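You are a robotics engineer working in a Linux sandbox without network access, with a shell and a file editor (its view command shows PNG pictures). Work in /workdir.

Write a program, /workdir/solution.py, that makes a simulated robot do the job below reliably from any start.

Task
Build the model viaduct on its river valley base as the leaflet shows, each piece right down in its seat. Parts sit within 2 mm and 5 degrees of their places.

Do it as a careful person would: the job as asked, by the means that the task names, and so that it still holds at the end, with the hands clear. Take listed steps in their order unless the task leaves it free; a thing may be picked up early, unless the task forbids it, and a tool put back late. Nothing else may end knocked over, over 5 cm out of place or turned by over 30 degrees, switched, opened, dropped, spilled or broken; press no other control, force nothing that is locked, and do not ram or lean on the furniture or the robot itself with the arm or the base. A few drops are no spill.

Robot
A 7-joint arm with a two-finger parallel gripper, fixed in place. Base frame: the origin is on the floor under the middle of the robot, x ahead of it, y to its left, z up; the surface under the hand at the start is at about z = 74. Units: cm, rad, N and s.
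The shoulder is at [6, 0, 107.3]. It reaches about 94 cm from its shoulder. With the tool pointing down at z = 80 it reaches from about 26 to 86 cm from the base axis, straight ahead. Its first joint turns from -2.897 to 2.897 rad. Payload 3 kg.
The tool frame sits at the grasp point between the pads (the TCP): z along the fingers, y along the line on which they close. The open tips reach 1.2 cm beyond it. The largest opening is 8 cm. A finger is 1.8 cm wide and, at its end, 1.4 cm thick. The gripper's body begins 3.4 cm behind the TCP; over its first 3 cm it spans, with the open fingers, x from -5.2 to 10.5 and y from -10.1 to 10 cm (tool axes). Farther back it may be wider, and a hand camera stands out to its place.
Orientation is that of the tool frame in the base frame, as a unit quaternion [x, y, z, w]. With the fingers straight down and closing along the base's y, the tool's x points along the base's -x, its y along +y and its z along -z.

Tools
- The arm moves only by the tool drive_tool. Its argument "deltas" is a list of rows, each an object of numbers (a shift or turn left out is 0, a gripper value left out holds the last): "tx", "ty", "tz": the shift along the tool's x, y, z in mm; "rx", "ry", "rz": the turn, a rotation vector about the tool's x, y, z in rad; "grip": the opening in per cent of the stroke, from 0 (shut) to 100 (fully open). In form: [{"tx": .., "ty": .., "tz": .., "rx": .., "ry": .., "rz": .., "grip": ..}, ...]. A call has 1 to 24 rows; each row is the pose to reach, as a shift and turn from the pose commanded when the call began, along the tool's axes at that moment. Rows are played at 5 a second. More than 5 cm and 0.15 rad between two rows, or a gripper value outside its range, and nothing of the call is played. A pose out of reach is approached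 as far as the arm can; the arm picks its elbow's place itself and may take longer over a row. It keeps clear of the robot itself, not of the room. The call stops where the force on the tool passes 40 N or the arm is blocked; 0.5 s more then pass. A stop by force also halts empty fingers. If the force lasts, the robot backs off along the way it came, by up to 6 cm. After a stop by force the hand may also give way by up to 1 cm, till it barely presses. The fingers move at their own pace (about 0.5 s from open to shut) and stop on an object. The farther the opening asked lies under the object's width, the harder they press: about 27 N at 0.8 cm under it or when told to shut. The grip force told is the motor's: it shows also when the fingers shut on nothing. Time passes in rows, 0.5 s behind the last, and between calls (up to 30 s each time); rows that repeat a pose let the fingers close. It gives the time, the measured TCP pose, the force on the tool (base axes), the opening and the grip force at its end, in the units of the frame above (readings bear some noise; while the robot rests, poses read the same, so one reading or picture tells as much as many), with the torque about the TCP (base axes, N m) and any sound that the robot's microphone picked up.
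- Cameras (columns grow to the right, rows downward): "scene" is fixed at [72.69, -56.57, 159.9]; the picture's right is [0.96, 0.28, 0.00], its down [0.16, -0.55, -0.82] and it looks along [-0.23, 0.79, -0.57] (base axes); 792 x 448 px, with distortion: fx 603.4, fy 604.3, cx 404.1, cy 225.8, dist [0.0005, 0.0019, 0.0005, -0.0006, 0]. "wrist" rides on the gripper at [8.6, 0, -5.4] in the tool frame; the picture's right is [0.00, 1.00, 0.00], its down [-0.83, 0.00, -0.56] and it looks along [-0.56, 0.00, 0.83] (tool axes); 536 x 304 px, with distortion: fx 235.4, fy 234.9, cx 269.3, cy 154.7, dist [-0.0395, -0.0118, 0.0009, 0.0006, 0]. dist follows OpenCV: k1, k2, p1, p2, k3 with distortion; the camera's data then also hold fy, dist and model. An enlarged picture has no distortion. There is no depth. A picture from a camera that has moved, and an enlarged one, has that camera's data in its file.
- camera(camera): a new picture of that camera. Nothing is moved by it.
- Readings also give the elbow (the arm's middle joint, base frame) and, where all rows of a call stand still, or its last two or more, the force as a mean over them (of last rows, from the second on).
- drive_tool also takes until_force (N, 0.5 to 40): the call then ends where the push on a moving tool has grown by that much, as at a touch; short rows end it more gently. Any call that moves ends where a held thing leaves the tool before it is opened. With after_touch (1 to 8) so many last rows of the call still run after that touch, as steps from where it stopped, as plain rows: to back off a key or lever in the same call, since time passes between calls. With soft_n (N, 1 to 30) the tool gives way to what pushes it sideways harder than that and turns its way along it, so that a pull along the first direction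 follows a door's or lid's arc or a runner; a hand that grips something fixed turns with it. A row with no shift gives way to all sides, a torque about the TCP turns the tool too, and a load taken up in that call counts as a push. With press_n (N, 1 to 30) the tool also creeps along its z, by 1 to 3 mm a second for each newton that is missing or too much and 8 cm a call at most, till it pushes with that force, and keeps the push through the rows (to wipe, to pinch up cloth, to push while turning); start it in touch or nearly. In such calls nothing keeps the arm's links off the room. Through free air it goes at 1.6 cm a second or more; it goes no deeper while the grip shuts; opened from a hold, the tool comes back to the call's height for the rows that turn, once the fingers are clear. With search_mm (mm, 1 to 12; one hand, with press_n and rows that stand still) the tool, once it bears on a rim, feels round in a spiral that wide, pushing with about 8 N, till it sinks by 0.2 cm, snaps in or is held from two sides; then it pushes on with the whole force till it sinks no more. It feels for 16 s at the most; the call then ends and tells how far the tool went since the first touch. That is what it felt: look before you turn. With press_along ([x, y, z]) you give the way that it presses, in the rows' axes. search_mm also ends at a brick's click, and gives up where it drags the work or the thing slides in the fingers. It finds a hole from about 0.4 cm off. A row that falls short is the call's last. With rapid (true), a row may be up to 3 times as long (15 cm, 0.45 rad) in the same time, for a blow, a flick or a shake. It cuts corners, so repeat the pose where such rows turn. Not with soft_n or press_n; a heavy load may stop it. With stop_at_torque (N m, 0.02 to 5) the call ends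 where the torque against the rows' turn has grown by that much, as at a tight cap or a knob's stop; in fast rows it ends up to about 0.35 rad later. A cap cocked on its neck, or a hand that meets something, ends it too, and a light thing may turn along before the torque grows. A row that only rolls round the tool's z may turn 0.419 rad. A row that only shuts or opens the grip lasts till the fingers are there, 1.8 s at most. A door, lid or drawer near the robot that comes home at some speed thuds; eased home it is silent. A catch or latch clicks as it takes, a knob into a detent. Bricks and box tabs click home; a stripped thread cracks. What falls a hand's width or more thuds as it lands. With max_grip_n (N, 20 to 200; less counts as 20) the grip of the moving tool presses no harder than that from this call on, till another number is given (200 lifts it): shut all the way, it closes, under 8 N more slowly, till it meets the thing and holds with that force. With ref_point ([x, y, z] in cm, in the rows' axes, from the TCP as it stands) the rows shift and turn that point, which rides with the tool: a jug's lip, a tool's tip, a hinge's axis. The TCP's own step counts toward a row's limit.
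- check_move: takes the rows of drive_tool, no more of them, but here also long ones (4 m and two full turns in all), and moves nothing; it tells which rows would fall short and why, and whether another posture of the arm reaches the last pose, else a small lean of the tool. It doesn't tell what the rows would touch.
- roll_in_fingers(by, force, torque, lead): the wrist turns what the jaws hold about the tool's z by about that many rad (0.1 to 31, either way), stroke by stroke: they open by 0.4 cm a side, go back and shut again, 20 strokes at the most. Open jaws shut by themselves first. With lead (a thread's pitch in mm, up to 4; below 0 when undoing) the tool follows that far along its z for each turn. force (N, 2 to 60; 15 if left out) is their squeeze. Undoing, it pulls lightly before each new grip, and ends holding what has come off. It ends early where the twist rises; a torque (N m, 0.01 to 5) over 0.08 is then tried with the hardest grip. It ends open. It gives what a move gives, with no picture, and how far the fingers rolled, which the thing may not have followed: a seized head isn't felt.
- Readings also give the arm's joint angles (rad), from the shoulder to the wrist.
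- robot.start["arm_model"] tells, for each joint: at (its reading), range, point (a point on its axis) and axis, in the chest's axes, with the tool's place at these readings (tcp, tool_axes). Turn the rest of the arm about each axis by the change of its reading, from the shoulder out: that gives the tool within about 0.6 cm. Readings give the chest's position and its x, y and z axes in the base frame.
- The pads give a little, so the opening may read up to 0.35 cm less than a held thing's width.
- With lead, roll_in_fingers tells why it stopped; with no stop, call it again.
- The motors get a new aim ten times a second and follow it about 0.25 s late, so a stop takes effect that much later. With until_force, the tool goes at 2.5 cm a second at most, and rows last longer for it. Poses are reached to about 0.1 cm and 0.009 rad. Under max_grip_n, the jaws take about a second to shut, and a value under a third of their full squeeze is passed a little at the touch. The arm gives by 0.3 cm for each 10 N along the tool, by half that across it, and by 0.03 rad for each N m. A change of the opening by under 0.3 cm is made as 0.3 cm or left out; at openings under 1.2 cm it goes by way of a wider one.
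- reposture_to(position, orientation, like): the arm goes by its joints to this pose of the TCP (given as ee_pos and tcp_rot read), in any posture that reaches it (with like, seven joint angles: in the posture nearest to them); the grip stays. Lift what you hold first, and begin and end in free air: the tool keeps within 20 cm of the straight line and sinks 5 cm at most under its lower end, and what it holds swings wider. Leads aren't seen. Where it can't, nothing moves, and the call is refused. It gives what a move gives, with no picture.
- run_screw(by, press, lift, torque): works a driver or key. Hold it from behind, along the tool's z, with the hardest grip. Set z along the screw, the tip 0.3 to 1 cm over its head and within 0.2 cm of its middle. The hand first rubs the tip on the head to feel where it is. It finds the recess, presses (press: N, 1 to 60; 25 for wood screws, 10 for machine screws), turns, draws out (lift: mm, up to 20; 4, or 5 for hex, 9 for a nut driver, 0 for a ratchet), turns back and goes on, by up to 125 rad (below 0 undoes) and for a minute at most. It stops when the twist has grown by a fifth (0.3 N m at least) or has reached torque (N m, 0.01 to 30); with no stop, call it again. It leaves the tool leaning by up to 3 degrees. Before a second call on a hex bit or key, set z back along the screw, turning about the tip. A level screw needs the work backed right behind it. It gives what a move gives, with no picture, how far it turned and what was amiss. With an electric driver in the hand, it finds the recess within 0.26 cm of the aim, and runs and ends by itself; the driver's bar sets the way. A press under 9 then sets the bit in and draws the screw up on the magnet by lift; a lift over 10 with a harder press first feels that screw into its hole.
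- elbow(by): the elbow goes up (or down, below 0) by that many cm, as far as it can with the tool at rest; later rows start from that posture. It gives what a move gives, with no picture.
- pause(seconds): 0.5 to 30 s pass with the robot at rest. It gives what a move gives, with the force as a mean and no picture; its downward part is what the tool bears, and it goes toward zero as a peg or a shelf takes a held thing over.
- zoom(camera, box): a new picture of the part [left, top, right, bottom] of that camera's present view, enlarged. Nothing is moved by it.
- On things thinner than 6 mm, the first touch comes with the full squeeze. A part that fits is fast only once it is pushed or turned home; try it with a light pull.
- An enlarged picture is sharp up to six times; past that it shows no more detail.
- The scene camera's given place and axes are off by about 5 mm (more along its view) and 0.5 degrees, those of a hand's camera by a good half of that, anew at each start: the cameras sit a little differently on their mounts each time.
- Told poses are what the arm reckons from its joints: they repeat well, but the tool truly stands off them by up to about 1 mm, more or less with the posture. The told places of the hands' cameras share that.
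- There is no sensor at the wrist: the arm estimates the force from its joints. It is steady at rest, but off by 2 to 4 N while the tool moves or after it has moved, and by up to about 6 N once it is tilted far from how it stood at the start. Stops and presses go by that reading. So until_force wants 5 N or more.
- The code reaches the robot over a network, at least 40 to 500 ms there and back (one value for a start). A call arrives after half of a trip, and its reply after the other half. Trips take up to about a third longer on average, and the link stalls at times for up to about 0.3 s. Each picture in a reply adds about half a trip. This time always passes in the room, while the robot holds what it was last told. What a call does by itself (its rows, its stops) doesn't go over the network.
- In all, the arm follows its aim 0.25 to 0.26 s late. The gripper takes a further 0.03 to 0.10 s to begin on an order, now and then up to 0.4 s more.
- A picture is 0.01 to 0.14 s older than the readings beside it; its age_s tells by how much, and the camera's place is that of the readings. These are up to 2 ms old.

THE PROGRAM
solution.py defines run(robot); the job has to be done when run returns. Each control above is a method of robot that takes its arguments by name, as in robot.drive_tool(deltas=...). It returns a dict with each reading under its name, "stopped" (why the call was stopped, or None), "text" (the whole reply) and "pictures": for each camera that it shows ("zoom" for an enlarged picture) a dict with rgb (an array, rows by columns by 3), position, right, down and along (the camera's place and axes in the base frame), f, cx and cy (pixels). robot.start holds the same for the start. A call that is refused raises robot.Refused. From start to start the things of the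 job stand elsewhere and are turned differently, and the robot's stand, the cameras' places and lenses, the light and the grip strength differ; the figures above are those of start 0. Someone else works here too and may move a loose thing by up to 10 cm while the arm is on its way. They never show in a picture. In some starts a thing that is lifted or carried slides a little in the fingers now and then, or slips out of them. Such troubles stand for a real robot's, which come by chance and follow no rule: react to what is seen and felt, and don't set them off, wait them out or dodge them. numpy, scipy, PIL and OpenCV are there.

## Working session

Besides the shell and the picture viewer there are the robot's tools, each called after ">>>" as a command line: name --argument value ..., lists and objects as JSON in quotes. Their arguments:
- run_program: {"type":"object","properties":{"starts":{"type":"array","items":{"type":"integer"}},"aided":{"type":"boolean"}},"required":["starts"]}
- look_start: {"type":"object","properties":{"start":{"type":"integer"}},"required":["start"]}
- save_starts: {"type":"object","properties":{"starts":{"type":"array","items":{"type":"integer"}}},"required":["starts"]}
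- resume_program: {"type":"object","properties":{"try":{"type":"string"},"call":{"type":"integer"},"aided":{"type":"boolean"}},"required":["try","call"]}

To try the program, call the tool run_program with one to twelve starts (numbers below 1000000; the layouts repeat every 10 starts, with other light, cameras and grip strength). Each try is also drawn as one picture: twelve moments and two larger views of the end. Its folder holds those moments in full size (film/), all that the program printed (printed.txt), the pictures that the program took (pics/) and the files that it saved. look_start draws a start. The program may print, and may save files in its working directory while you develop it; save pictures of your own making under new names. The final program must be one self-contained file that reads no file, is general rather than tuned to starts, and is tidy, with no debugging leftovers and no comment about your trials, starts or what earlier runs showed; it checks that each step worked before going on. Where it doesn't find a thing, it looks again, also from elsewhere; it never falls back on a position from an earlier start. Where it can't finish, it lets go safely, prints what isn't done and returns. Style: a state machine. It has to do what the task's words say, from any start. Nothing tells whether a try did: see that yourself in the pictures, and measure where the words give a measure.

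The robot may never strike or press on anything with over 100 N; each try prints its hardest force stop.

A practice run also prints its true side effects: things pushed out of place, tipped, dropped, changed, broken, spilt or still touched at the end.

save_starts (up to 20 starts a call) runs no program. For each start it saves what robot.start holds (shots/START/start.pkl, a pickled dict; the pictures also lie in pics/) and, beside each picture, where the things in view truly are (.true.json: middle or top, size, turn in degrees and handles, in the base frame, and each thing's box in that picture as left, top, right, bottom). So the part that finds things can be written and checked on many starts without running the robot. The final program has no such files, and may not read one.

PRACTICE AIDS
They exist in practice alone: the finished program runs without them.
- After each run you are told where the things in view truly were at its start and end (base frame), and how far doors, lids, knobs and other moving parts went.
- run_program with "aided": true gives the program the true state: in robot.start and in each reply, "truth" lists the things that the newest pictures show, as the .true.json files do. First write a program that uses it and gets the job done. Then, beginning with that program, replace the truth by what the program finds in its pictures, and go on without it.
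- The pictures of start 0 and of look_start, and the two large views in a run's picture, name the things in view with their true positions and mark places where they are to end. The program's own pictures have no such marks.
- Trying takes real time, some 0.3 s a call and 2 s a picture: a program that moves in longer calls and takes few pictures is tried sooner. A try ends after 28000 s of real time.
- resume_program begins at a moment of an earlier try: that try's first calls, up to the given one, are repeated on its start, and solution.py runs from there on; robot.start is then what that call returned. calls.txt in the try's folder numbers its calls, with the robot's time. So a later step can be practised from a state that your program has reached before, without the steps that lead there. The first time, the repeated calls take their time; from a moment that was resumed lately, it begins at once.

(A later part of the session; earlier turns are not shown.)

```bash
cd /workdir; cat dev/core.py; cat dev/kit.py
```

```text
from collections import Counter
from functools import lru_cache
from itertools import chain, islice, product

import numpy as np
import cv2
from numpy.lib.stride_tricks import sliding_window_view
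from numpy.linalg import inv as inverse
from scipy.linalg import eigh
from scipy.ndimage import gaussian_filter1d, grey_dilation
from scipy.spatial import ConvexHull
from scipy.spatial.transform import Rotation

# ---------------------------------------------------------------- rigid motions

UP = np.array([0.0, 0.0, 1.0])


def pose(position=(0, 0, 0), rotation=None):
    matrix = np.eye(4)
    matrix[:3, 3] = position
    if rotation is not None:
        matrix[:3, :3] = rotation
    return matrix


def turn(vector):
    return Rotation.from_rotvec(vector).as_matrix()


def turn_vector(rotation):
    return Rotation.from_matrix(rotation).as_rotvec()


def turn_onto(source, target):
    return Rotation.align_vectors([target], [source])[0].as_matrix()


def flat_pose(x, y, z, yaw=0.0):
    return pose((x, y, z), turn(UP * yaw))


def apply(matrix, points):
    return np.asarray(points, float) @ matrix[:3, :3].T + matrix[:3, 3]


def twist_pose(twist):
    return pose(twist[:3], turn(twist[3:]))


def pose_twist(matrix):
    return np.r_[matrix[:3, 3], turn_vector(matrix[:3, :3])]


def yaw_of(matrix):
    return np.arctan2(matrix[1, 0], matrix[0, 0])


def offset(first, second, points=((0, 0, 0), (5, 0, 0), (0, 5, 0)), axes=3):
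    """How far apart two poses put the same points, at most. With two axes, height does not count."""
    return np.linalg.norm((apply(first, points) - apply(second, points))[:, :axes], axis=1).max()


def unit(vector):
    return np.asarray(vector, float) / max(np.linalg.norm(vector), 1e-9)


# ---------------------------------------------------------------- shapes

COLOURS = {
    "pale": (195, 170, 128), "stone": (152, 123, 82), "granite": (105, 92, 73), "slate": (81, 71, 60),
    "timber": (105, 80, 53), "door": (255, 214, 150), "glass": (200, 195, 164), "brick": (120, 74, 49),
    "grass": (104, 112, 53), "water": (78, 91, 76), "soil": (70, 54, 38), "wood": (174, 139, 92),
    "table": (174, 153, 124), "ballast": (100, 81, 60), "rail": (232, 201, 151),
    "slot": (77, 66, 47), "rubber": (65, 58, 46), "metal": (200, 178, 149),
}
MATERIALS = list(COLOURS)


class Shape:
    """A union of convex solids, each given as (corner points, material)."""

    def __init__(self, solids):
        self.points = np.vstack([points for points, _ in solids])
        self.faces, normals, materials, edges, buried, first = [], [], [], [], [], 0
        hulls = [ConvexHull(points) for points, _ in solids]
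        self.bounds = [hull.equations for hull in hulls]
        self.centroid = np.average([hull.points.mean(axis=0) for hull in hulls], 0, [hull.volume for hull in hulls])
        for (points, material), planes in zip(solids, self.bounds):
            owners = {}
            for index in np.unique(np.round(planes, 4) + 0.0, axis=0, return_index=True)[1]:
                normal, offset = planes[index, :3], planes[index, 3]
                ring = np.flatnonzero(np.abs(points @ normal + offset) < 1e-4)
                spokes = points[ring] - points[ring].mean(axis=0)
                ring = ring[np.argsort(np.arctan2(np.cross(spokes[0], spokes) @ normal, spokes @ spokes[0]))] + first
                for ends in zip(ring, np.roll(ring, 1)):
                    owners.setdefault(tuple(sorted(ends)), []).append(len(self.faces))
                skin = self.points[ring] * 0.99 + self.points[ring].mean(axis=0) * 0.01 + normal * 1e-3
                buried.append(any((skin @ other[:, :3].T + other[:, 3] < 1e-4).all() for other in self.bounds))
                self.faces.append(ring)
                normals.append(normal)
                materials.append(MATERIALS.index(material))
            edges += [ends + tuple(faces) for ends, faces in owners.items() if len(faces) == 2]
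            first += len(points)
        self.normals, self.materials, self.edges = np.array(normals), np.array(materials), np.array(edges)
        self.exposed = ~np.array(buried)
        self.edges = self.edges[self.exposed[self.edges[:, 2:]].any(axis=1)]
        self.anchors = np.array([ring[0] for ring in self.faces])
        self.low, self.high = self.points.min(axis=0), self.points.max(axis=0)
        self.centre = (self.low + self.high) / 2
        self.hull = self.points[ConvexHull(self.points).vertices]
        self.radius = np.linalg.norm(self.hull - self.centre, axis=1).max()

    def rests(self, steadiness):
        """Yields the poses in which the shape lies on level ground, its weight over the origin, and takes some tilt."""
        for normal in np.unique(np.round(ConvexHull(self.hull).equations[:, :3], 4) + 0.0, axis=0):
            lying = pose(rotation=turn_onto(normal, -UP)) @ pose(-self.centroid)
            corners = apply(lying, self.hull)
            height = -corners[:, 2].min()
            if ConvexHull(corners[corners[:, 2] < 0.03 - height, :2]).equations[:, 2].max() < -steadiness * height:
                yield pose(UP * height) @ lying

    def skin(self, spacing):
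        """Points that cover the outer faces."""
        points = []
        for face in np.flatnonzero(self.exposed):
            ring = self.points[self.faces[face]]
            for b, c in zip(ring[1:], ring[2:]):
                count = int(np.linalg.norm([b - ring[0], c - ring[0], c - b], axis=1).max() / spacing) + 1
                i, j = np.tril_indices(count + 1)
                points.append(ring[0] + np.outer(i - j, b - ring[0]) / count + np.outer(j, c - ring[0]) / count)
        points = np.vstack([self.hull] + points)
        kept = np.unique(np.round(points / spacing), axis=0, return_index=True)[1]
        return np.vstack([self.hull, points[kept]])


class Body:
    def __init__(self, shape, place):
        self.shape, self.pose = shape, place

    @property
    def middle(self):
        return apply(self.pose, self.shape.centre)

    @property
    def corners(self):
        return apply(self.pose, self.shape.hull)

    def distance(self, points, limit=4.0):
        """How far points lie outside the body (negative inside), up to the limit."""
        local = apply(inverse(self.pose), points)
        result = np.full(len(local), limit)
        near = np.flatnonzero(((local > self.shape.low - limit) & (local < self.shape.high + limit)).all(axis=1))
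        for planes in self.shape.bounds if len(near) else ():
            result[near] = np.minimum(result[near], (local[near] @ planes[:, :3].T + planes[:, 3]).max(axis=1))
        return result


def loft(*levels):
    """Corners of stacked rectangles, each (middle x, middle y, length, width, z)."""
    return np.array([(x + i * dx / 2, y + j * dy / 2, z)
                     for x, y, dx, dy, z in levels for i in (-1, 1) for j in (-1, 1)], float)


def block(x, y, dx, dy, bottom, top):
    return loft((x, y, dx, dy, bottom), (x, y, dx, dy, top))


def peg(x, y, dx, dy, bottom, height, bevel):
    top = bottom + height
    return loft((x, y, dx, dy, bottom), (x, y, dx, dy, top - bevel), (x, y, dx - 2 * bevel, dy - 2 * bevel, top))


def extrude(outline, axis, start, end):
    return np.array([np.insert(np.array(corner, float), axis, level) for corner in outline for level in (start, end)])


# ---------------------------------------------------------------- pictures

GAMMA = 2.2
FEATURE_MIX = np.array([[0.33, 2.2, 0.6], [0.45, -2.2, 0.6], [0.22, 0.0, -1.2]])


def features(rgb):
    """Log brightness and two stressed log colour ratios: their steps ignore exposure and colour cast."""
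    return np.log(np.maximum(rgb, 0) + 14.0) @ FEATURE_MIX


ALBEDO = features(np.array(list(COLOURS.values())))
TOP_LIGHT, FRONT_LIGHT = np.array([0.0, -0.04, -0.06]), np.array([0.43, 0.03, 0.02])


class View:
    """An undistorted picture and its camera. `screens` are the fingers, where they hide part of it."""

    def __init__(self, rgb, focal, centre, camera):
        self.rgb = rgb.astype(np.float32)
        self.height, self.width = rgb.shape[:2]
        self.f, self.centre, self.pose = focal, np.array(centre, float), camera
        self.screens = []

    def local(self, points):
        return (points - self.pose[:3, 3]) @ self.pose[:3, :3]

    def pixels(self, local):
        return local[..., :2] / np.maximum(local[..., 2:], 0.5) * self.f + self.centre

    def project(self, points):
        return self.pixels(self.local(points))

    def inside(self, pixels, margin=0):
        return ((pixels >= margin) & (pixels <= np.array([self.width, self.height]) - 1 - margin)).all(axis=-1)

    def crop(self, ends):
        """Cuts line segments down to their parts in the picture; those outside shrink to points."""
        corners = self.rays(np.array([(0, 0), (1, 0), (1, 1), (0, 1)]) * (self.width - 1.0, self.height - 1.0))
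        first, last = (self.local(ends) @ np.cross(corners, np.roll(corners, -1, axis=0)).T).transpose(1, 0, 2)
        crossing = first / np.where(first == last, 1e-9, first - last)
        enter = np.where(first < 0, np.where(last < 0, 1, crossing), 0).max(axis=1)
        leave = np.maximum(np.where(last < 0, crossing.clip(0, 1), 1).min(axis=1), enter)
        return ends[:, :1] + np.column_stack([enter, leave])[..., None] * np.diff(ends, axis=1)

    def rays(self, pixels):
        return np.concatenate([(pixels - self.centre) / self.f, np.ones_like(pixels[..., :1])], axis=-1)


def sample(image, pixels):
    """Bilinear values of an image at a two-dimensional array of pixel positions."""
    return cv2.remap(image, pixels.astype(np.float32), None, cv2.INTER_LINEAR, borderMode=cv2.BORDER_REPLICATE)


def clip_near(polygon, near=1.0):
    kept = []
    for a, b in zip(polygon, np.roll(polygon, -1, axis=0)):
        if a[2] >= near:
            kept.append(a)
        if (a[2] >= near) != (b[2] >= near):
            kept.append(a + (b - a) * (near - a[2]) / (b[2] - a[2]))
    return np.array(kept)


class Rendering:
    """Which face of which body each pixel of a view should show. Face 0 is the backdrop."""

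    def __init__(self, view, bodies, backdrop="table"):
        self.view = view
        self.labels = np.zeros((view.height, view.width), np.int32)
        nearness = np.zeros(self.labels.shape, np.float32)
        across = ((np.arange(view.width) - view.centre[0]) / view.f).astype(np.float32)
        down = ((np.arange(view.height) - view.centre[1]) / view.f).astype(np.float32)[:, None]
        planes, normals, materials = [np.zeros((1, 3))], [UP[None]], [[MATERIALS.index(backdrop)]]
        self.first, count = {}, 1
        size = np.array([view.width, view.height])
        for body in list(bodies) + view.screens:
            shape = body.shape
            local = view.local(apply(body.pose, shape.points))
            pixels = view.pixels(local)
            normal = shape.normals @ body.pose[:3, :3].T
            facing = normal @ view.pose[:3, :3]
            offset = np.einsum("ij,ij->i", facing, local[shape.anchors])
            plane = facing / np.where(np.abs(offset) < 1e-6, 1e-6, offset)[:, None]
            in_view = local[:, 2].max() > 1 and (pixels.max(axis=0) >= 0).all() and (pixels.min(axis=0) < size).all()
            for face in np.flatnonzero(shape.exposed & (offset < -0.05)) if in_view else ():
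                ring = shape.faces[face]
                if local[ring, 2].max() <= 1:
                    continue
                outline = pixels[ring] if local[ring, 2].min() >= 1 else view.pixels(clip_near(local[ring]))
                x0, y0 = np.maximum(outline.min(axis=0), 0).astype(int)
                x1, y1 = np.minimum(outline.max(axis=0) + 2, size).astype(int)
                if x1 <= x0 or y1 <= y0:
                    continue
                mask = np.zeros((y1 - y0, x1 - x0), np.uint8)
                cv2.fillConvexPoly(mask, np.round((outline - (x0, y0)) * 16).astype(np.int32), 1, cv2.LINE_8, 4)
                a, b, c = plane[face].astype(np.float32)
                depth = np.minimum(a * across[x0:x1] + b * down[y0:y1] + c, 1 / max(local[ring, 2].min(), 1))
                nearer = (mask > 0) & (depth > nearness[y0:y1, x0:x1])
                nearness[y0:y1, x0:x1][nearer] = depth[nearer]
                self.labels[y0:y1, x0:x1][nearer] = count + face
            self.first[body] = count
            count += len(shape.faces)
            planes.append(plane)
            normals.append(normal)
            materials.append(shape.materials)
        self.planes, self.normals, self.materials = np.vstack(planes), np.vstack(normals), np.concatenate(materials)
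        facing = (-self.normals @ view.pose[:3, 2:3]).clip(0)
        self.features = ALBEDO[self.materials] + self.normals[:, 2:] * TOP_LIGHT + facing * FRONT_LIGHT

    def at(self, pixels):
        x, y = np.round(pixels).astype(int).transpose(pixels.ndim - 1, *range(pixels.ndim - 1))
        return self.labels[y.clip(0, self.view.height - 1), x.clip(0, self.view.width - 1)]


# ---------------------------------------------------------------- the kit

SIDES, HALF_TURN = (-1, 1), flat_pose(0, 0, 0, np.pi)
RIVER, BANK, SPRINGING, DECK = 1.42, 3.62, 9.1, 15.7
AXIS, SPAN = 2.0, 10.8
TABLE, TRAY, HOLDER = 74.0, 0.6, 0.65


def base_solids():
    solids = [(block(0, 0, 43.95, 14.85, 0, 1.36), "soil"), (block(0, 0, 17.04, 14.85, 1.36, 1.44), "water"),
              (peg(-17.5, -4.98, 2.16, 1.18, 3.63, 0.67, 0.15), "pale")]
    for side in SIDES:
        bank = [(side * x, z) for x, z in ((8.52, 1.36), (8.52, 1.44), (13.5, 3.63), (21.9, 3.63), (21.9, 1.36))]
        solids += [(extrude(bank, 1, -7.4, 7.4), "grass"),
                   (peg(side * SPAN / 2, AXIS, 1.35, 2.96, 1.44, 0.78, 0.15), "pale"),
                   (peg(side * 17.5, AXIS, 1.35, 2.96, 3.63, 0.78, 0.15), "pale")]
    return solids


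def footing_solids():
    cutwaters = [(0, side * 4.3, z) for side in SIDES for z in (0, 1.6)]
    return [(np.vstack([block(0, 0, 3.2, 5.6, 0, 2.2), cutwaters]), "granite"),
            (peg(0, 0, 1.35, 2.96, 2.2, 0.78, 0.15), "pale")]


def pier_solids():
    ribs = [(peg(side * 0.65, 0, 0.57, 2.36, 5.49, 0.6, 0.14), "pale") for side in SIDES]
    return [(block(0, 0, 2.5, 5.0, 0, 5.14), "stone"), (block(0, 0, 2.79, 5.28, 5.14, 5.49), "pale")] + ribs


def abutment_solids():
    """The ledge that carries an arch points along -x."""
    solids = [(block(-0.63, 0, 4.65, 5.0, 0, 5.49), "stone"), (block(0, 0, 3.39, 5.0, 5.49, 11.12), "stone"),
              (block(0, 0, 3.39, 5.79, 11.12, 12.09), "pale"), (peg(0, 0, 1.1, 1.18, 12.09, 0.6, 0.14), "pale"),
              (peg(-2.33, 0, 0.57, 2.36, 5.49, 0.6, 0.14), "pale")]
    for side in SIDES:
        solids += [(block(0.05, side * 2.43, 3.3, 0.75, 12.09, 14.33), "stone"),
                   (block(0.05, side * 2.43, 3.39, 0.83, 14.33, 14.59), "pale")]
    return solids


def arch_solids():
    curve = [(4.17 * np.cos(angle), 0.8 + 4.17 * np.sin(angle)) for angle in np.linspace(0, np.pi, 11)]
    solids = [(extrude([a, b, (b[0], 5.65), (a[0], 5.65)], 1, -2.5, 2.5), "stone") for a, b in zip(curve, curve[1:])]
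    for side in SIDES:
        solids += [(block(side * 4.765, 0, 1.19, 5.0, 0, 5.65), "stone"),
                   (block(0, side * 2.3, 9.7, 0.58, 6.5, 6.62), "slot")]
    return solids + [(block(0, 0, 10.72, 5.79, 5.65, 6.61), "pale")]


def track_solids():
    rails = [(block(0, side * 0.875, 39, 0.13, 1.24, 1.31), "rail") for side in SIDES]
    return [(block(0, 0, 39, 3.39, 0, 0.8), "ballast")] + rails


def parapet_solids():
    """The origin is at the foot of the wall, above the tongue."""
    return [(peg(0, 0, 9.6, 0.55, 0, 0.6, 0.13) * (1, 1, -1), "pale"), (block(0, 0, 10.72, 0.59, 0, 2.02), "brick"),
            (block(0, 0, 10.72, 0.61, 2.02, 2.21), "pale")]


def hut_solids():
    """The door and the window face -y."""
    return [(block(0, 0, 3.6, 2.4, 0, 2.51), "timber"),
            (extrude([(-1.3, 2.51), (1.3, 2.51), (0, 3.31)], 0, -1.9, 1.9), "slate"),
            (block(-0.8, -1.2, 1.0, 0.04, 0.01, 2.2), "door"), (block(0.8, -1.2, 1.0, 0.04, 1.1, 2.01), "glass")]


def tray_solids(length, width, holders=()):
    return [(block(0, 0, length, width, 0, TRAY), "wood")] + [
        (block(x, y, 11.2, 1.58, TRAY, TRAY + HOLDER), "wood") for x, y in holders]


class Grip:
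    """A way to hold a part: the tool's pose in the part's frame and the width between the pads.

    `lies` numbers those of the part's lies from which it can be taken so. `tilts` tells for each lie in which it can
    be left how it has to be tilted out of that lie as it is let go."""

    def __init__(self, tool, width, cost, lies=(0,)):
        self.tool, self.width, self.cost, self.lies = tool, width, cost, set(lies)
        self.tilts = {number: np.eye(4) for number in lies}


def tool_axes(camera_yaw, lean=0.0):
    """Fingers down, the camera towards a yaw; a positive lean lowers the camera."""
    return turn(UP * camera_yaw) @ np.diag([1.0, -1.0, -1.0]) @ turn((0, -lean, 0))


def from_above(width, camera_yaws, tips, leans, shifts=(0,), cost=0.0):
    """Grips on an upright part, with the finger tips reaching down to a height on it. Angles in degrees."""
    grips = []
    for yaw, lean, shift in product(np.radians(camera_yaws), np.radians(leans), shifts):
        height = tips + 1.2 * np.cos(lean) + 0.9 * abs(np.sin(lean))
        tool = pose((shift * np.cos(yaw), shift * np.sin(yaw), height), tool_axes(yaw, lean))
        grips.append(Grip(tool, width, cost + abs(lean) / 0.21 + abs(shift) / 1.5))
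    return grips


class Kind:
    """A kind of thing.

    grain       the size of the details by which it is searched for
    reversible  whether it looks the same turned end for end
    entry       the depth to which it goes into its seat
    grips       those by which it is put into its seat
    clasps      boxes whose two faces across an axis the jaws can close on, as (axis, corners)
    lies        the ways it can be set down, upright first
    rests       those of them in which it may be found after a fall"""

    def __init__(self, name, solids, grain, reversible=True, entry=0.0, grips=(), clasps=(), steadiness=0.3):
        self.name, self.shape, self.grain, self.reversible = name, Shape(solids), grain, reversible
        self.entry, self.grips, self.clasps = entry, grips, clasps
        self.turn_grain = 1.2 * grain / self.shape.radius
        self.skin = self.shape.skin(0.8)
        self.foot = self.shape.hull[self.shape.hull[:, 2] < 0.05]
        self.ends = [np.eye(4), HALF_TURN] if reversible else [np.eye(4)]
        self.lies = self.distinct(self.shape.rests(steadiness) if grips else (), self.ends[:1])
        self.rests = self.distinct(self.shape.rests(0.3) if grips else (), self.ends)

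    def distinct(self, lies, ends):
        kept = [pose(-UP * self.shape.low[2])]
        for lie in lies:
            if all(lie[2, :3] @ (known @ end)[2, :3] < 0.98 for known, end in product(kept, ends)):
                kept.append(lie)
        return kept


class Part(Body):
    def __init__(self, kind, place):
        super().__init__(kind.shape, place)
        self.kind, self.stopovers, self.tries, self.failed_grips = kind, 0, 0, Counter()

    @property
    def lie(self):
        """The number of the nearest of its kind's lies."""
        return int(np.argmax([lie[2, :3] @ self.pose[2, :3] for lie in self.kind.lies]))

    @property
    def up(self):
        """The direction in it that would point straight up if it were not propped."""
        return self.pose[:3, :3] @ self.kind.lies[self.lie][2, :3]

    def turned(self, rotation):
        return pose(self.middle, rotation) @ pose(-self.middle) @ self.pose

    def in_jaws(self, grip):
        """The pose it takes in a grip: the hand leans sideways only so far, and the jaws turn it the rest."""
        closing = self.pose[:3, :3] @ grip.tool[:3, 1]
        slope = np.arcsin(closing[2].clip(-1, 1))
        return self.pose if abs(slope) < 0.2 else self.turned(
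            turn(unit(np.cross(UP, closing)) * (slope - 0.2 * np.sign(slope))))

    def overlaps(self, bodies, depth=0.2):
        """Whether it reaches into one of some bodies, or coincides with one of its own kind."""
        for body in bodies:
            if body is not self and body.kind not in TRAYS:
                distance = body.distance(apply(self.pose, self.kind.skin), 0.2)
                if np.mean(distance < -depth) > 0.02 or (body.kind is self.kind and np.mean(distance < 0.05) > 0.22):
                    return True
        return False


TOP = Shape([(block(0, 0, 400, 400, -2, 0), "table")])
BASE = Kind("base", base_solids(), 1.3, reversible=False)
FOOTING = Kind("pier footing", footing_solids(), 0.45, entry=0.8,
               grips=from_above(3.2, (90, 270), 0.4, (0, 12, -12)) + from_above(1.35, (90, 270), 2.37, (0,), cost=4),
               clasps=[(0, block(0, 0, 3.2, 5.6, 0, 2.2)), (1, block(0, 0, 1.35, 2.96, 2.2, 2.9)),
                       (2, block(0, 0, 1.1, 2.7, 0, 2.98))])
PIER = Kind("pier", pier_solids(), 0.4, entry=0.8,
            grips=from_above(2.5, (90, 270), 2.7, (0, 12, -12)),
            clasps=[(axis, block(0, 0, 2.5, 5.0, 0, 5.14)) for axis in (0, 1)])
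ABUTMENT = Kind("abutment", abutment_solids(), 0.5, reversible=False, entry=0.8,
                grips=from_above(5.8, (180,), 10.7, (0, 8, 16, -8, -16))
                + from_above(5.8, (0,), 10.7, (0, 16, -16), cost=1)
                + from_above(3.4, (90, 270), 10.5, (0, 12, -12), cost=2),
                clasps=[(axis, block(0, 0, 3.39, 5.0, 5.49, 11.12)) for axis in (0, 1)])
ARCH = Kind("arch", arch_solids(), 0.45, entry=0.6,
            grips=from_above(5.8, (0, 180), 5.1, (0, 10, 20, 25, 30, 35, 40, -10, -20), (0, 1.5, 3, 4.2)),
            clasps=[(1, block(0, 0, 10.72, 5.79, 5.65, 6.61))]
            + [(axis, block(side * 4.765, 0, 1.19, 5.0, 0, 6.61)) for side in SIDES for axis in (1, 2)])
TRACK = Kind("track", track_solids(), 0.7, entry=0.6, grips=from_above(3.4, (0, 180), 0.22, (0,), (0, 7, -7)))
PARAPET = Kind("parapet", parapet_solids(), 0.3, entry=0.6, steadiness=0.04,
               grips=from_above(0.6, (0, 180), 1.5, (0, 8, 14, -8, -14)),
               clasps=[(1, block(0, 0, 10.72, 0.6, 0, 2.21)), (2, block(0, 0, 9.3, 0.6, -0.6, 2.21))])
HUT = Kind("hut", hut_solids(), 0.35, reversible=False, entry=0.7,
           grips=from_above(3.8, (270,), 1.0, (15, 20, 25, 30)),
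           clasps=[(axis, block(0, 0, 3.6, 2.4, 0, 2.51)) for axis in (0, 1)])

PIECES = (FOOTING, PIER, ABUTMENT, ARCH, TRACK, PARAPET, HUT)

# A point on the hut's door and one on the plain wall beside it.
DOOR_AND_WALL = ((-0.8, -1.2, 0.6), (0.8, -1.2, 0.6))

HOLDERS = [(x, y) for x in (-14, 0, 14) for y in (1.2, 4.82)]
TRACK_TRAY = Kind("track tray", tray_solids(44, 13, HOLDERS), 1.2)
TRAYS = {
    Kind("masonry tray", tray_solids(19, 31), 1.2): (FOOTING, PIER, ABUTMENT, HUT),
    Kind("arch tray", tray_solids(17, 31), 1.2): (ARCH,),
    TRACK_TRAY: (TRACK, PARAPET),
}

# The leaflet's steps 2 to 8: each piece and its seat in the frame of the base.
LEAFLET = (
    [(FOOTING, flat_pose(side * SPAN / 2, AXIS, RIVER)) for side in SIDES]
    + [(PIER, flat_pose(side * SPAN / 2, AXIS, BANK)) for side in SIDES]
    + [(ABUTMENT, flat_pose(17.9, AXIS, BANK)), (ABUTMENT, flat_pose(-17.9, AXIS, BANK, np.pi))]
    + [(ARCH, flat_pose(bay * SPAN, AXIS, SPRINGING)) for bay in (-1, 1, 0)]
    + [(TRACK, flat_pose(0, AXIS, DECK))]
    + [(PARAPET, flat_pose(bay * SPAN, AXIS + side * 2.3, DECK)) for side in (1, -1) for bay in (-1, 1, 0)]
    + [(HUT, flat_pose(-17.5, -4.98, BANK))]
)
```

```bash
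cd /workdir; cat dev/arm.py
```

```text
# ---------------------------------------------------------------- the robot

FINGER = Shape([(block(0, 0.72, 1.85, 1.44, -0.95, 1.2), "rubber"),
                (loft((0, 1.0, 2.0, 1.1, -0.9), (0, 1.95, 2.1, 1.4, -3.4)), "metal")])
PALM = Shape([
    (block(0, 0, 4.2, 20.2, -10.5, -3.4), "metal"), (block(-4.1, 0, 2.2, 3.0, -8.2, -4.1), "rubber"),
    (apply(pose((8.6, 0, -5.4), turn((0, -0.6, 0))), block(0, 0, 2.4, 2.4, -2.5, 0)), "rubber"),
    (loft((5.0, 0, 6.0, 1.0, -9.6), (8.5, 0, 1.5, 1.0, -6.5)), "rubber"),
    (extrude([(4.8 * np.cos(a), 4.8 * np.sin(a)) for a in np.arange(8) * np.pi / 4], 2, -27, -10.5), "metal"),
])
FINGER_SKIN, PALM_SKIN = FINGER.skin(0.35), PALM.skin(0.9)
PAD = np.array([(x, 0, z) for x in np.linspace(-0.85, 0.85, 18) for z in np.linspace(-0.9, 1.15, 21)])
PAD_AREA, STROKE = 3.9, 8.0


def finger_poses(gap):
    return [flat_pose(0, gap / 2, 0), flat_pose(0, -gap / 2, 0, np.pi)]


def finger_skin(gap):
    return np.vstack([apply(place, FINGER_SKIN) for place in finger_poses(gap)])


def raised(place, height):
    return pose(UP * height) @ place


def sinking(tool, width):
    """By how much a hand that is open round a width comes too near to level ground at height zero."""
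    return max(room - apply(tool, points)[:, 2].min()
               for room, points in ((0.15, finger_skin(width + 1.8)), (0.75, PALM_SKIN)))


def tipping(kind, lie, tool, width):
    """The least tilt, as a motion of a held part, that brings the hand off the ground and from which the part falls
    back into a lie; or None."""
    fingers, corners = (lie @ tool)[:3, 2], apply(lie, kind.shape.hull)
    ahead = unit(fingers * (1, 1, 0))
    sole = corners[corners[:, 2] < 0.05]
    hinge = sole[(sole @ ahead).argmax()]
    for angle in (0.15, 0.3, 0.45) if abs((lie @ tool)[2, 1]) < 0.1 else ():
        tipped = pose(hinge, turn(np.cross(UP, ahead) * angle)) @ pose(-hinge) @ lie
        if unit(apply(tipped, kind.shape.centroid) - hinge) @ ahead > -0.15:
            break
        hand = tipped @ tool
        if hand[2, 2] < -0.65 and sinking(hand, width) < apply(tipped, kind.shape.hull)[:, 2].min():
            clear = Body(kind.shape, lie).distance(apply(hand, PALM_SKIN), 0.5).min() > 0.25
            return inverse(lie) @ tipped if clear else None
    return None


def clasp(kind, box, axis, tool):
    """The grip near a tool pose that serves in the most lies with the hand off the part and the ground, or None."""
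    low, high = box.min(axis=0), box.max(axis=0)
    width, part = high[axis] - low[axis], Body(kind.shape, np.eye(4))
    hands = {number: lie @ tool for number, lie in enumerate(kind.lies)}
    backs = {number: max(0.0, sinking(hand, width) / -hand[2, 2]) for number, hand in hands.items()
             if hand[2, 2] < -0.55 and abs(hand[2, 1]) < 0.2}
    for back, more in product(sorted(set(backs.values()), reverse=True), np.arange(0, 2.5, 0.4)):
        drawn = tool @ pose(-UP * (back + more))
        pad = apply(drawn, PAD)
        area = PAD_AREA * np.mean(((pad > low) & (pad < high)).all(axis=1))
        if (area > min(0.8, 0.36 * (high - low).min() ** 2)
                and part.distance(apply(drawn, PALM_SKIN), 0.5).min() > 0.35
                and part.distance(apply(drawn, finger_skin(width + 0.35)), 0.1).min() > 0):
            lies = [number for number in backs if backs[number] <= back + more]
            cost = 1 / np.sqrt(area) + np.linalg.norm(drawn[:3, 3] - kind.shape.centroid) / 3
            grip = Grip(drawn, width, cost + 3 * min(1 + hands[number][2, 2] for number in lies), lies)
            for number in set(hands) - grip.lies:
                tilt = tipping(kind, kind.lies[number], drawn, width)
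                if tilt is not None:
                    grip.tilts[number] = tilt
            return grip
    return None


@lru_cache(maxsize=None)
def all_round(kind):
    """Grips from all sides of a part. Those that serve in two lies can turn it from one to the other."""
    grips = []
    angles = np.radians(np.add.outer((0, 90, 180, 270), (0, 20, 35, 45, 55, 70))).ravel()
    for axis, box in kind.clasps:
        middle, size = box.mean(axis=0), np.ptp(box, axis=0)
        spans = (size / 2 - 0.7).clip(0) * (np.arange(3) != axis)
        sites = product(*(np.unique(np.linspace(-span, span, 5 if span > 3 else 3)) for span in spans))
        for site, side, angle in product(sites, SIDES, angles):
            closing = side * np.eye(3)[axis]
            along = turn(closing * angle) @ np.eye(3)[axis - 1]
            tool = pose(middle + site, np.column_stack([np.cross(closing, along), closing, along]))
            grips.append(clasp(kind, box, axis, tool))
    return sorted(filter(None, grips), key=lambda grip: grip.cost)


def stopover_plans(kind, lie):
    """Yields (grips, next lie, grips to go on with) for a part in some lie, first what brings it nearest to upright."""
    easiest = sorted(kind.grips, key=lambda grip: grip.cost)[:2]
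    if lie == 0:
        yield kind.grips, 0, easiest
    grips, turns = all_round(kind), [0] + [np.inf] * (len(kind.lies) - 1)
    for grip in grips * 3:
        for number in grip.lies:
            turns[number] = min(turns[number], 1 + min(turns[other] for other in grip.tilts))
    for goal in np.argsort(turns):
        if turns[goal] < turns[lie] or goal == lie:
            onward = {tuple(grip.tool[:3, :3].round(1).flat): grip for grip in grips[::-1]
                      if goal in grip.lies and min(turns[other] for other in grip.tilts) < turns[goal]}
            serving = [grip for grip in grips if lie in grip.lies and goal in grip.tilts]
            for level in (True, False):
                chosen = [grip for grip in serving if (goal in grip.lies) == level]
                yield chosen, goal, list(onward.values()) if goal else easiest


class Arm:
    """Straight moves of the tool, and what the arm can reach. `tool` is the measured pose, `aim` the commanded."""

    WRIST_RANGE = np.radians((-190, 102))

    def __init__(self, robot):
        self.robot = robot
        model = robot.start["arm_model"]
        points, tcp, axis = np.array(model["point"]), np.array(model["tcp"]), np.array(model["axis"][6])
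        self.shoulder = points[0] + robot.start["chest position"]
        self.links = np.linalg.norm(points[3] - points[0]), np.linalg.norm(points[4] - points[3])
        self.hand_length = (tcp - points[4]) @ axis
        self.wrist_offset = np.linalg.norm(np.cross(tcp - points[4], axis))
        self.note(robot.start)
        self.aim = self.tool

    def note(self, reply):
        self.tool = pose(reply["ee_pos"], Rotation.from_quat(reply["tcp_rot"]).as_matrix())
        self.gap, self.squeeze = reply["finger_gap"], reply["gripper_force"]
        self.stopped = reply["stopped"]

    def wrist(self, tool):
        inward = unit(apply(inverse(tool), self.shoulder) * (1, 1, 0))
        return apply(tool, inward * self.wrist_offset - UP * self.hand_length)

    def posture(self, tool):
        """The reach that is left at a tool pose, and about how far the last joint is turned there."""
        x, y, z = apply(inverse(tool), self.shoulder) + UP * self.hand_length
        spare = sum(self.links) - np.hypot(np.hypot(x, y) - self.wrist_offset, z)
        return spare, (-np.arctan2(y, x) + 1.25 * np.pi) % (2 * np.pi) - 1.25 * np.pi

    def forearm_room(self, tool, points):
        """How far points are from the wrist and the forearm, taken to run straight to the shoulder."""
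        wrist = self.wrist(tool)
        along = unit(self.shoulder - wrist)
        nearest = wrist + np.outer(((points - wrist) @ along).clip(0), along)
        return np.linalg.norm(points - nearest, axis=1).min() - 7.0

    def bend(self, tool):
        """About how far the hand is bent down from the line of the forearm, with the elbow up."""
        (upper, fore), line = self.links, self.wrist(tool) - self.shoulder
        distance = np.linalg.norm(line)
        corner = np.arccos(np.clip((fore ** 2 + distance ** 2 - upper ** 2) / (2 * fore * distance), -1, 1))
        forearm = np.arcsin(line[2] / distance) - corner - 0.21
        return forearm - np.arctan2(tool[2, 2], tool[:2, 2] @ unit(line[:2]))

    def strain(self, tool):
        """A cost for working at a tool pose and just over it; infinite where the arm cannot."""
        spare, wrist = self.posture(tool)
        spare = min(spare, self.posture(raised(tool, 5))[0])
        if not (0.7 < spare < 48 and tool[2, 2] < -0.55 and self.WRIST_RANGE[0] < wrist < self.WRIST_RANGE[1]):
            return np.inf
        bend = self.bend(tool)
        cramp = 1.5 * max(0.0, 2.5 - spare) + 4 * max(0.0, 0.7 + tool[2, 2]) + 6 * max(0.0, 0.25 - bend)
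        return cramp + 0.25 * wrist ** 2 if bend > -0.3 and self.wrist(tool)[2] > TABLE + 9.5 else np.inf

    def within_reach(self, tool, spare=0.7):
        """The pose itself or, if that is too far out, one drawn towards the shoulder."""
        tool = tool.copy()
        for _ in range(4):
            tool[:2, 3] += unit((self.shoulder - tool[:3, 3])[:2]) * max(0.0, spare - self.posture(tool)[0])
        return tool

    def path(self, start, goal, step):
        """Poses from start to goal, eased at both ends, that turn the way the last joint allows."""
        bearings = [np.arctan2(*(end[:2, 3] - self.shoulder[:2])[::-1]) for end in (start, goal)]
        swing = (bearings[1] - bearings[0] + np.pi) % (2 * np.pi) - np.pi
        swing -= self.posture(goal)[1] - self.posture(start)[1]
        rest = turn_vector(start[:3, :3].T @ turn(-UP * swing) @ goal[:3, :3])
        direct = turn_vector(start[:3, :3].T @ goal[:3, :3])
        if np.linalg.norm(direct) < 1.0:
            swing, rest = 0.0, direct
        shift = goal[:3, 3] - start[:3, 3]
        count = int(1.3 * max(np.linalg.norm(shift) / step, (abs(swing) + np.linalg.norm(rest)) / 0.13)) + 1
        shares = np.arange(1, count + 1) / count
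        shares -= 0.3 * np.sin(2 * np.pi * shares) / (2 * np.pi)
        return [pose(start[:3, 3] + share * shift, turn(UP * swing * share) @ start[:3, :3] @ turn(rest * share))
                for share in shares]

    def way(self, start, goal, clear, slope, spare):
        """A fast path that rises and sinks once, at a slope, so as to keep over the height that `clear` asks of each
        pose. It gives way inwards where it would leave the arm's reach."""
        for step in (4.5, 3.8, 2.8, 1.6):
            path = [start] + self.path(start, goal, step)
            needed, rows = grey_dilation([clear(place) for place in path], 3), np.arange(len(path))
            needed = np.minimum(np.maximum.accumulate(needed), np.maximum.accumulate(needed[::-1])[::-1])
            heights = (needed - slope * step * np.abs(rows[:, None] - rows)).max(axis=1)
            path = [self.within_reach(raised(place, height - place[2, 3]), spare)
                    for place, height in zip(path, heights)]
            if np.linalg.norm(np.diff(path, axis=0)[:, :3, 3], axis=1).max() < 4.8:
                break
        return self.path(start, path[0], 3.0) + path[1:] + self.path(path[-1], goal, 3.0)

    def follow(self, poses, opening=None, touching=False, **options):
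        """Drives through poses. False if the move was cut short."""
        for first in range(0, len(poses), 24):
            rows = []
            for place in poses[first:first + 24]:
                twist = pose_twist(inverse(self.aim) @ place) * (10, 10, 10, 1, 1, 1)
                rows.append(dict(zip(("tx", "ty", "tz", "rx", "ry", "rz"), twist.tolist())))
                if opening is not None:
                    rows[-1]["grip"] = float(np.clip(100 * opening / STROKE, 0, 100))
            self.note(self.robot.drive_tool(deltas=rows, **options))
            if self.stopped or offset(self.tool, place) > 1.0:
                self.aim = self.tool
                return False
            # Single landings scatter, so only a part of each miss is taken to be the arm's bias.
            self.aim = place if touching else place @ twist_pose(0.4 * pose_twist(inverse(place) @ self.tool))
        return True

    def move(self, goal, step=3.0, opening=None, **options):
        return self.follow(self.path(self.aim, goal, step), opening, **options)

    def slide(self, shift, step=3.0, **options):
        """Moves without touching the orientation, which the arm keeps better than it finds it."""
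        return self.move(pose(shift) @ self.aim, step, **options)

    def nudge(self, goal, axis):
        """A fine correction. The arm skips or rounds up tiny steps, so it goes by way of a small roll about an axis."""
        detour = pose(goal[:3, 3] + UP * 0.25, turn(axis * 0.03) @ goal[:3, :3])
        return self.follow(self.path(self.aim, detour, 0.5) + [goal], until_force=8)

    def feel_down(self):
        """Presses straight down. On a rim, the hand feels round in a small spiral till what it holds drops in."""
        self.follow([self.aim] * 2, press_n=10, search_mm=3, press_along=(-self.aim[2, :3]).tolist())
        self.aim = self.tool

    def set_opening(self, opening):
        self.follow([self.aim] * 2, opening, touching=True)

    def holds(self, width):
        return width - 0.4 < self.gap < width + 0.3 and self.squeeze > 5


def camera_pose(picture):
    axes = np.column_stack([picture["right"], picture["down"], picture["along"]])
    return pose(picture["position"], Rotation.from_matrix(axes).as_matrix())


class Cameras:
    """Takes undistorted, enlarged pictures, with the cameras' poses corrected as far as they are known."""

    def __init__(self, robot, arm):
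        self.robot, self.arm = robot, arm
        self.frames = {name: View(picture["rgb"], picture["f"], (picture["cx"], picture["cy"]), camera_pose(picture))
                       for name, picture in robot.start["pictures"].items()}
        self.mount = inverse(arm.tool) @ self.frames["wrist"].pose
        self.correction = {"wrist": np.eye(4), "scene": np.eye(4)}

    def correct(self, camera, motion):
        self.correction[camera] = self.correction[camera] @ motion

    def look(self, camera, points=None, largest=3.0):
        """The camera's whole view, or that part of it which holds some points."""
        frame = self.frames[camera]
        if camera == "wrist":
            frame.pose = self.arm.tool @ self.mount
        size = np.array([frame.width, frame.height], float)
        middle, half = size / 2, size / 2
        if points is not None:
            pixels = frame.project(points).clip(0, size)
            low, high = pixels.min(axis=0), pixels.max(axis=0)
            half = size / 2 * np.clip(((high - low + 24) / size).max(), 1 / largest, 1)
            middle = np.clip((low + high) / 2, half, size - half)
        picture = self.robot.zoom(camera=camera, box=np.r_[middle - half, middle + half].tolist())["pictures"]["zoom"]
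        told = camera_pose(picture)
        view = View(picture["rgb"], picture["f"], (picture["cx"] - 0.5, picture["cy"] - 0.5),
                    told @ self.correction[camera])
        if camera == "wrist":
            self.arm.tool = told @ inverse(self.mount)
        view.screens = [Body(FINGER, self.arm.tool @ place) for place in finger_poses(self.arm.gap)]
        return view

    def aimed(self, target, camera_yaw, lean, height):
        """The tool pose, at a height over a point, from which the hand camera looks at that point."""
        tool = pose(rotation=tool_axes(camera_yaw, lean))
        camera = tool @ self.mount
        tool[:3, 3] = target - camera[:3, 3] + camera[:3, 2] * (height + camera[2, 3]) / camera[2, 2]
        return self.arm.within_reach(tool, 2.0)
```

```bash
cd /workdir; cat dev/bench.py
```

```text
# ---------------------------------------------------------------- the bench, and planning


def cheapest_first(rated):
    return sorted((entry for entry in rated if entry[0] < np.inf), key=lambda entry: entry[0])


class Transfer:
    """One piece's way to its seat (`step` is its place in the leaflet) or to a stopover on a tray.

    `gripped` is the part's pose in the tool's frame since it last moved in the fingers, `held` the latest measure.
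    `tow` is a tray and its load, if they are to be pulled aside before the part is lifted."""

    def __init__(self, part, grip, openings, goal, step=None):
        self.part, self.grip, self.goal, self.step = part, grip, goal, step
        self.taking, self.leaving = openings
        self.origin, self.tow = part.pose, []
        self.gripped = self.held = inverse(grip.tool)


class Bench:
    """What is known of the things on the table, and how the hand can get at them."""

    def __init__(self, arm):
        self.arm = arm
        self.base, self.trays, self.loose, self.built = None, [], [], {}
        self.pulled = False

    @property
    def model(self):
        return [self.base, *self.built.values()] if self.base else []

    @property
    def things(self):
        return self.model + self.trays + self.loose

    @property
    def next_step(self):
        return min(set(range(len(LEAFLET))) - set(self.built), default=None)

    def others(self, part):
        return [thing for thing in self.things if thing is not part]

    def seat(self, step):
        return self.base.pose @ LEAFLET[step][1]

    def lay_flat(self, base_pose):
        """Puts the base, with all that is built on it, level on the table."""
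        self.base.pose = flat_pose(*base_pose[:2, 3], TABLE, yaw_of(base_pose))
        for step, part in self.built.items():
            part.pose = self.seat(step)

    def enter(self, part, step):
        self.loose.remove(part)
        self.built[step] = part
        self.lay_flat(self.base.pose)

    def bed(self, part):
        """Lays a part that is nearly level, and nearly on the ground, exactly so."""
        level = part.turned(turn_onto(part.up, UP))
        level = raised(level, -self.room(apply(level, part.kind.skin), self.model + self.trays))
        if offset(level, part.pose, part.shape.hull) < 0.27:
            part.pose = level

    def missing(self, kind):
        wanted = sum(piece is kind and step not in self.built for step, (piece, _) in enumerate(LEAFLET))
        return wanted - sum(part.kind is kind for part in self.loose)

    def from_the_top(self, bodies, middle, cells, pitch):
        """Square maps, indexed by x and y, of the uppermost points round a middle and of their materials."""
        size = 2 * cells + 1
        camera = pose((*middle[:2], TABLE + 2000), tool_axes(np.pi / 2))
        view = View(np.zeros((size, size, 3)), 2000 / pitch, (cells, cells), camera)
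        rendering = Rendering(view, bodies + [Body(TOP, pose(UP * TABLE))])
        rays = view.rays(np.indices((size, size))[::-1].transpose(1, 2, 0))
        points = apply(camera, rays / (rays * rendering.planes[rendering.labels]).sum(axis=2, keepdims=True))
        return points, rendering.materials[rendering.labels]

    def places_to_fall(self, kind, middle, radius):
        """Yields the places, as `fallen_at` does, at which a thing could have come to rest round a point."""
        near, far = int(kind.shape.radius / kind.grain) + 2, int(radius / kind.grain)
        spots, materials = self.from_the_top(self.model + self.trays, middle, far, kind.grain)
        heights = self.from_the_top(self.things, middle, far + near, kind.grain)[0][..., 2].astype(np.float32)
        around = sliding_window_view(heights, (2 * near + 1, 2 * near + 1))
        inside = np.linalg.norm(np.indices(materials.shape) - far, axis=0) <= far
        for material in np.unique(materials[inside]):
            cells = np.argwhere(inside & (materials == material))
            for x, y in (some.T for some in np.array_split(cells, len(cells) // 4000 + 1)):
                relief, level = around[x, y].transpose(1, 2, 0).copy(), spots[x, y, 2].astype(np.float32)
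                # What towers over a spot is taken to stand beside the thing, or to span it.
                relief = np.where(relief < level + 4.5, relief, level)
                yield from fallen_at(kind, MATERIALS[material], spots[x, y], relief)

    def room(self, points, scene):
        return min([points[:, 2].min() - TABLE] + [body.distance(points, 1.5).min() for body in scene])

    def headroom(self, points, scene, margin):
        """How far points have to rise to be over everything that stands near or under them."""
        rise = TABLE + margin - points[:, 2].min()
        for body in scene:
            corners = body.corners
            sides = ConvexHull(corners[:, :2]).equations
            over = (points[:, :2] @ sides[:, :2].T + sides[:, 2]).max(axis=1) < margin
            if over.any():
                rise = max(rise, corners[:, 2].max() + margin - points[over, 2].min())
        return rise

    def opening(self, part, grip, scene):
        """How wide the fingers can open round a part where it is; None if the hand or arm has no room there."""
        tool = part.in_jaws(grip) @ grip.tool
        palm = apply(tool, PALM_SKIN)
        if self.room(palm, scene) < 0.6 or part.distance(palm).min() < 0.25:
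            return None
        if self.arm.forearm_room(tool, np.vstack([body.corners for body in scene])) < 1.0:
            return None
        if self.room(apply(tool, finger_skin(grip.width)), scene) < 0.05:
            return None
        for play in (1.8, 1.2, 0.7, 3.2):
            gap = min(grip.width + play, STROKE)
            fingers = apply(tool, finger_skin(gap))
            way_in = np.vstack([fingers + UP * height for height in (0, 1.5, 3)])
            if self.room(way_in, scene) > 0.12 and part.distance(way_in, 0.5).min() > 0.12:
                return gap
        return None

    def effort(self, part, grip):
        return grip.cost + 2 * part.failed_grips[grip] + self.arm.strain(part.in_jaws(grip) @ grip.tool)

    def ways_to_take(self, part, grips, scene):
        """Yields (cost, grip, opening), the easiest first."""
        for cost, grip in cheapest_first((self.effort(part, grip), grip) for grip in grips):
            opening = self.opening(part, grip, scene)
            if opening:
                yield cost, grip, opening

    def neighbours(self, step):
        """The sides, along the viaduct, at which a seat is hemmed in, and how high over it."""
        kind, seat = LEAFLET[step][0], self.seat(step)
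        skin = apply(raised(seat, kind.entry + 0.3), kind.skin)
        found = {side: part.corners[:, 2].max() - seat[2, 3] for side, part in product(SIDES, self.built.values())
                 if part.distance(skin + self.base.pose[:3, 0] * side * 0.3, 0.1).min() < 0}
        return list(found), max(found.values(), default=0.0)

    def to_seat(self, parts, step, grips=None):
        """The easiest way to carry one of some parts straight to a seat."""
        kind, rated = LEAFLET[step][0], []
        in_the_way = {part for part in self.loose if part.overlaps([Part(kind, self.seat(step))], depth=0)}
        parts = [part for part in parts if part.kind is kind and part.lie == 0 and in_the_way <= {part}]
        for part, end, grip in product(parts, kind.ends, grips or kind.grips):
            cost = self.effort(part, grip) + self.arm.strain(self.seat(step) @ end @ grip.tool)
            rated.append((cost, part, end, grip))
        for _, part, end, grip in cheapest_first(rated):
            scene = self.others(part)
            taking = self.opening(part, grip, scene)
            leaving = taking and self.opening(Part(kind, self.seat(step) @ end), grip, scene)
            if leaving:
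                return Transfer(part, grip, (taking, leaving), LEAFLET[step][1] @ end, step)
        return None

    def free_places(self, part, lie):
        """Poses on the trays at which a part would lie clear of everything else."""
        kind, scene = part.kind, self.others(part)
        for tray in self.trays:
            length, width = tray.shape.high[:2] * 2
            for yaw in np.arange(12) * np.pi / 6:
                lying = flat_pose(0, 0, TRAY, yaw) @ kind.lies[lie]
                span = np.abs(apply(lying, kind.shape.hull)[:, :2]).max(axis=0) * 2 + 1
                if span[0] > length or span[1] > width:
                    continue
                for spot in spots_in(np.eye(4), length - span[0], width - span[1], 2.5):
                    place = tray.pose @ pose(spot) @ lying
                    skin = apply(place, kind.skin)
                    skin = skin[skin[:, 2] < TABLE + TRAY + 1.5] + UP * 0.3
                    if tray.distance(skin).min() > 0.15 and all(
                            body.distance(skin, 1.5).min() >= 1.5 for body in scene if body is not tray):
                        yield place

    def placing(self, part, ways, lie, onward):
        """The easiest of some ways to lay a part on a tray such that one of the onward grips can take it there."""
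        scene, rated = self.others(part), []
        for place in self.free_places(part, lie) if ways and onward else ():
            later, then = min(((self.arm.strain(place @ grip.tool) + grip.cost, grip) for grip in onward),
                              key=lambda entry: entry[0])
            later += 0.02 * offset(place, part.pose)
            rated += [(later + cost + self.arm.strain(place @ grip.tool), place, grip, taking, then)
                      for cost, grip, taking in ways if later < np.inf]
        for _, place, grip, taking, then in cheapest_first(rated):
            stand_in = Part(part.kind, place)
            leaving = self.opening(stand_in, grip, scene)
            if leaving and self.opening(stand_in, then, scene):
                return Transfer(part, grip, (taking, leaving), place)
        return None

    def to_stopover(self, parts):
        """A way to move the first movable of some parts to where, and how, it is better to take."""
        for part in parts:
            for grips, lie, onward in stopover_plans(part.kind, part.lie) if part.stopovers < 6 else ():
                ways = list(islice(self.ways_to_take(part, grips, self.others(part)), 6))
                transfer = self.placing(part, ways, lie, onward)
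                if transfer:
                    return transfer
        return None

    def shut_in(self, step):
        """The loose parts that can be taken now, but no longer once a step is done."""
        piece = Part(LEAFLET[step][0], self.seat(step))
        return [part for part in self.loose if part.kind not in (piece.kind, PARAPET) and part.lie == 0
                and not any(self.ways_to_take(part, part.kind.grips, self.others(part) + [piece]))
                and any(self.ways_to_take(part, part.kind.grips, self.others(part)))]

    def tray_of(self, kind):
        return next((tray for tray in self.trays if kind in TRAYS[tray.kind]), None)

    def towing(self, step):
        """If the viaduct leaves the hand no room at some holder: a transfer that first pulls their tray back."""
        tray = self.tray_of(PARAPET)
        if self.pulled or not tray:
            return None
        load = [part for part in self.loose if tray.distance(part.corners, 0.3).min() < 0.3]
        standing = [part for part in load if part.kind is PARAPET and part.lie == 0]
        if all(any(self.ways_to_take(part, PARAPET.grips, self.model)) for part in standing):
            return None
        transfer = self.to_seat([part for part in standing if np.linalg.norm(part.middle - tray.middle) < 7], step)
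        if transfer:
            transfer.tow = [tray] + load
        return transfer

    def strays(self):
        """The loose parts that have fallen over or lie on the model."""
        into_base = inverse(self.base.pose)
        return [part for part in self.loose if part.lie or
                (np.abs(apply(into_base @ part.pose, part.kind.skin)) < self.base.shape.high + 0.5)[:, :2].all(1).any()]

    def plan(self, step):
        """The next transfer towards a step. Strays, and parts that the step would shut in, come first."""
        strays = self.strays()
        parts = [part for part in self.loose if part.kind is LEAFLET[step][0]]
        return (self.to_seat(strays, step) or self.to_stopover(strays + self.shut_in(step)) or self.towing(step)
                or self.to_seat(parts, step) or self.to_stopover(parts))
```

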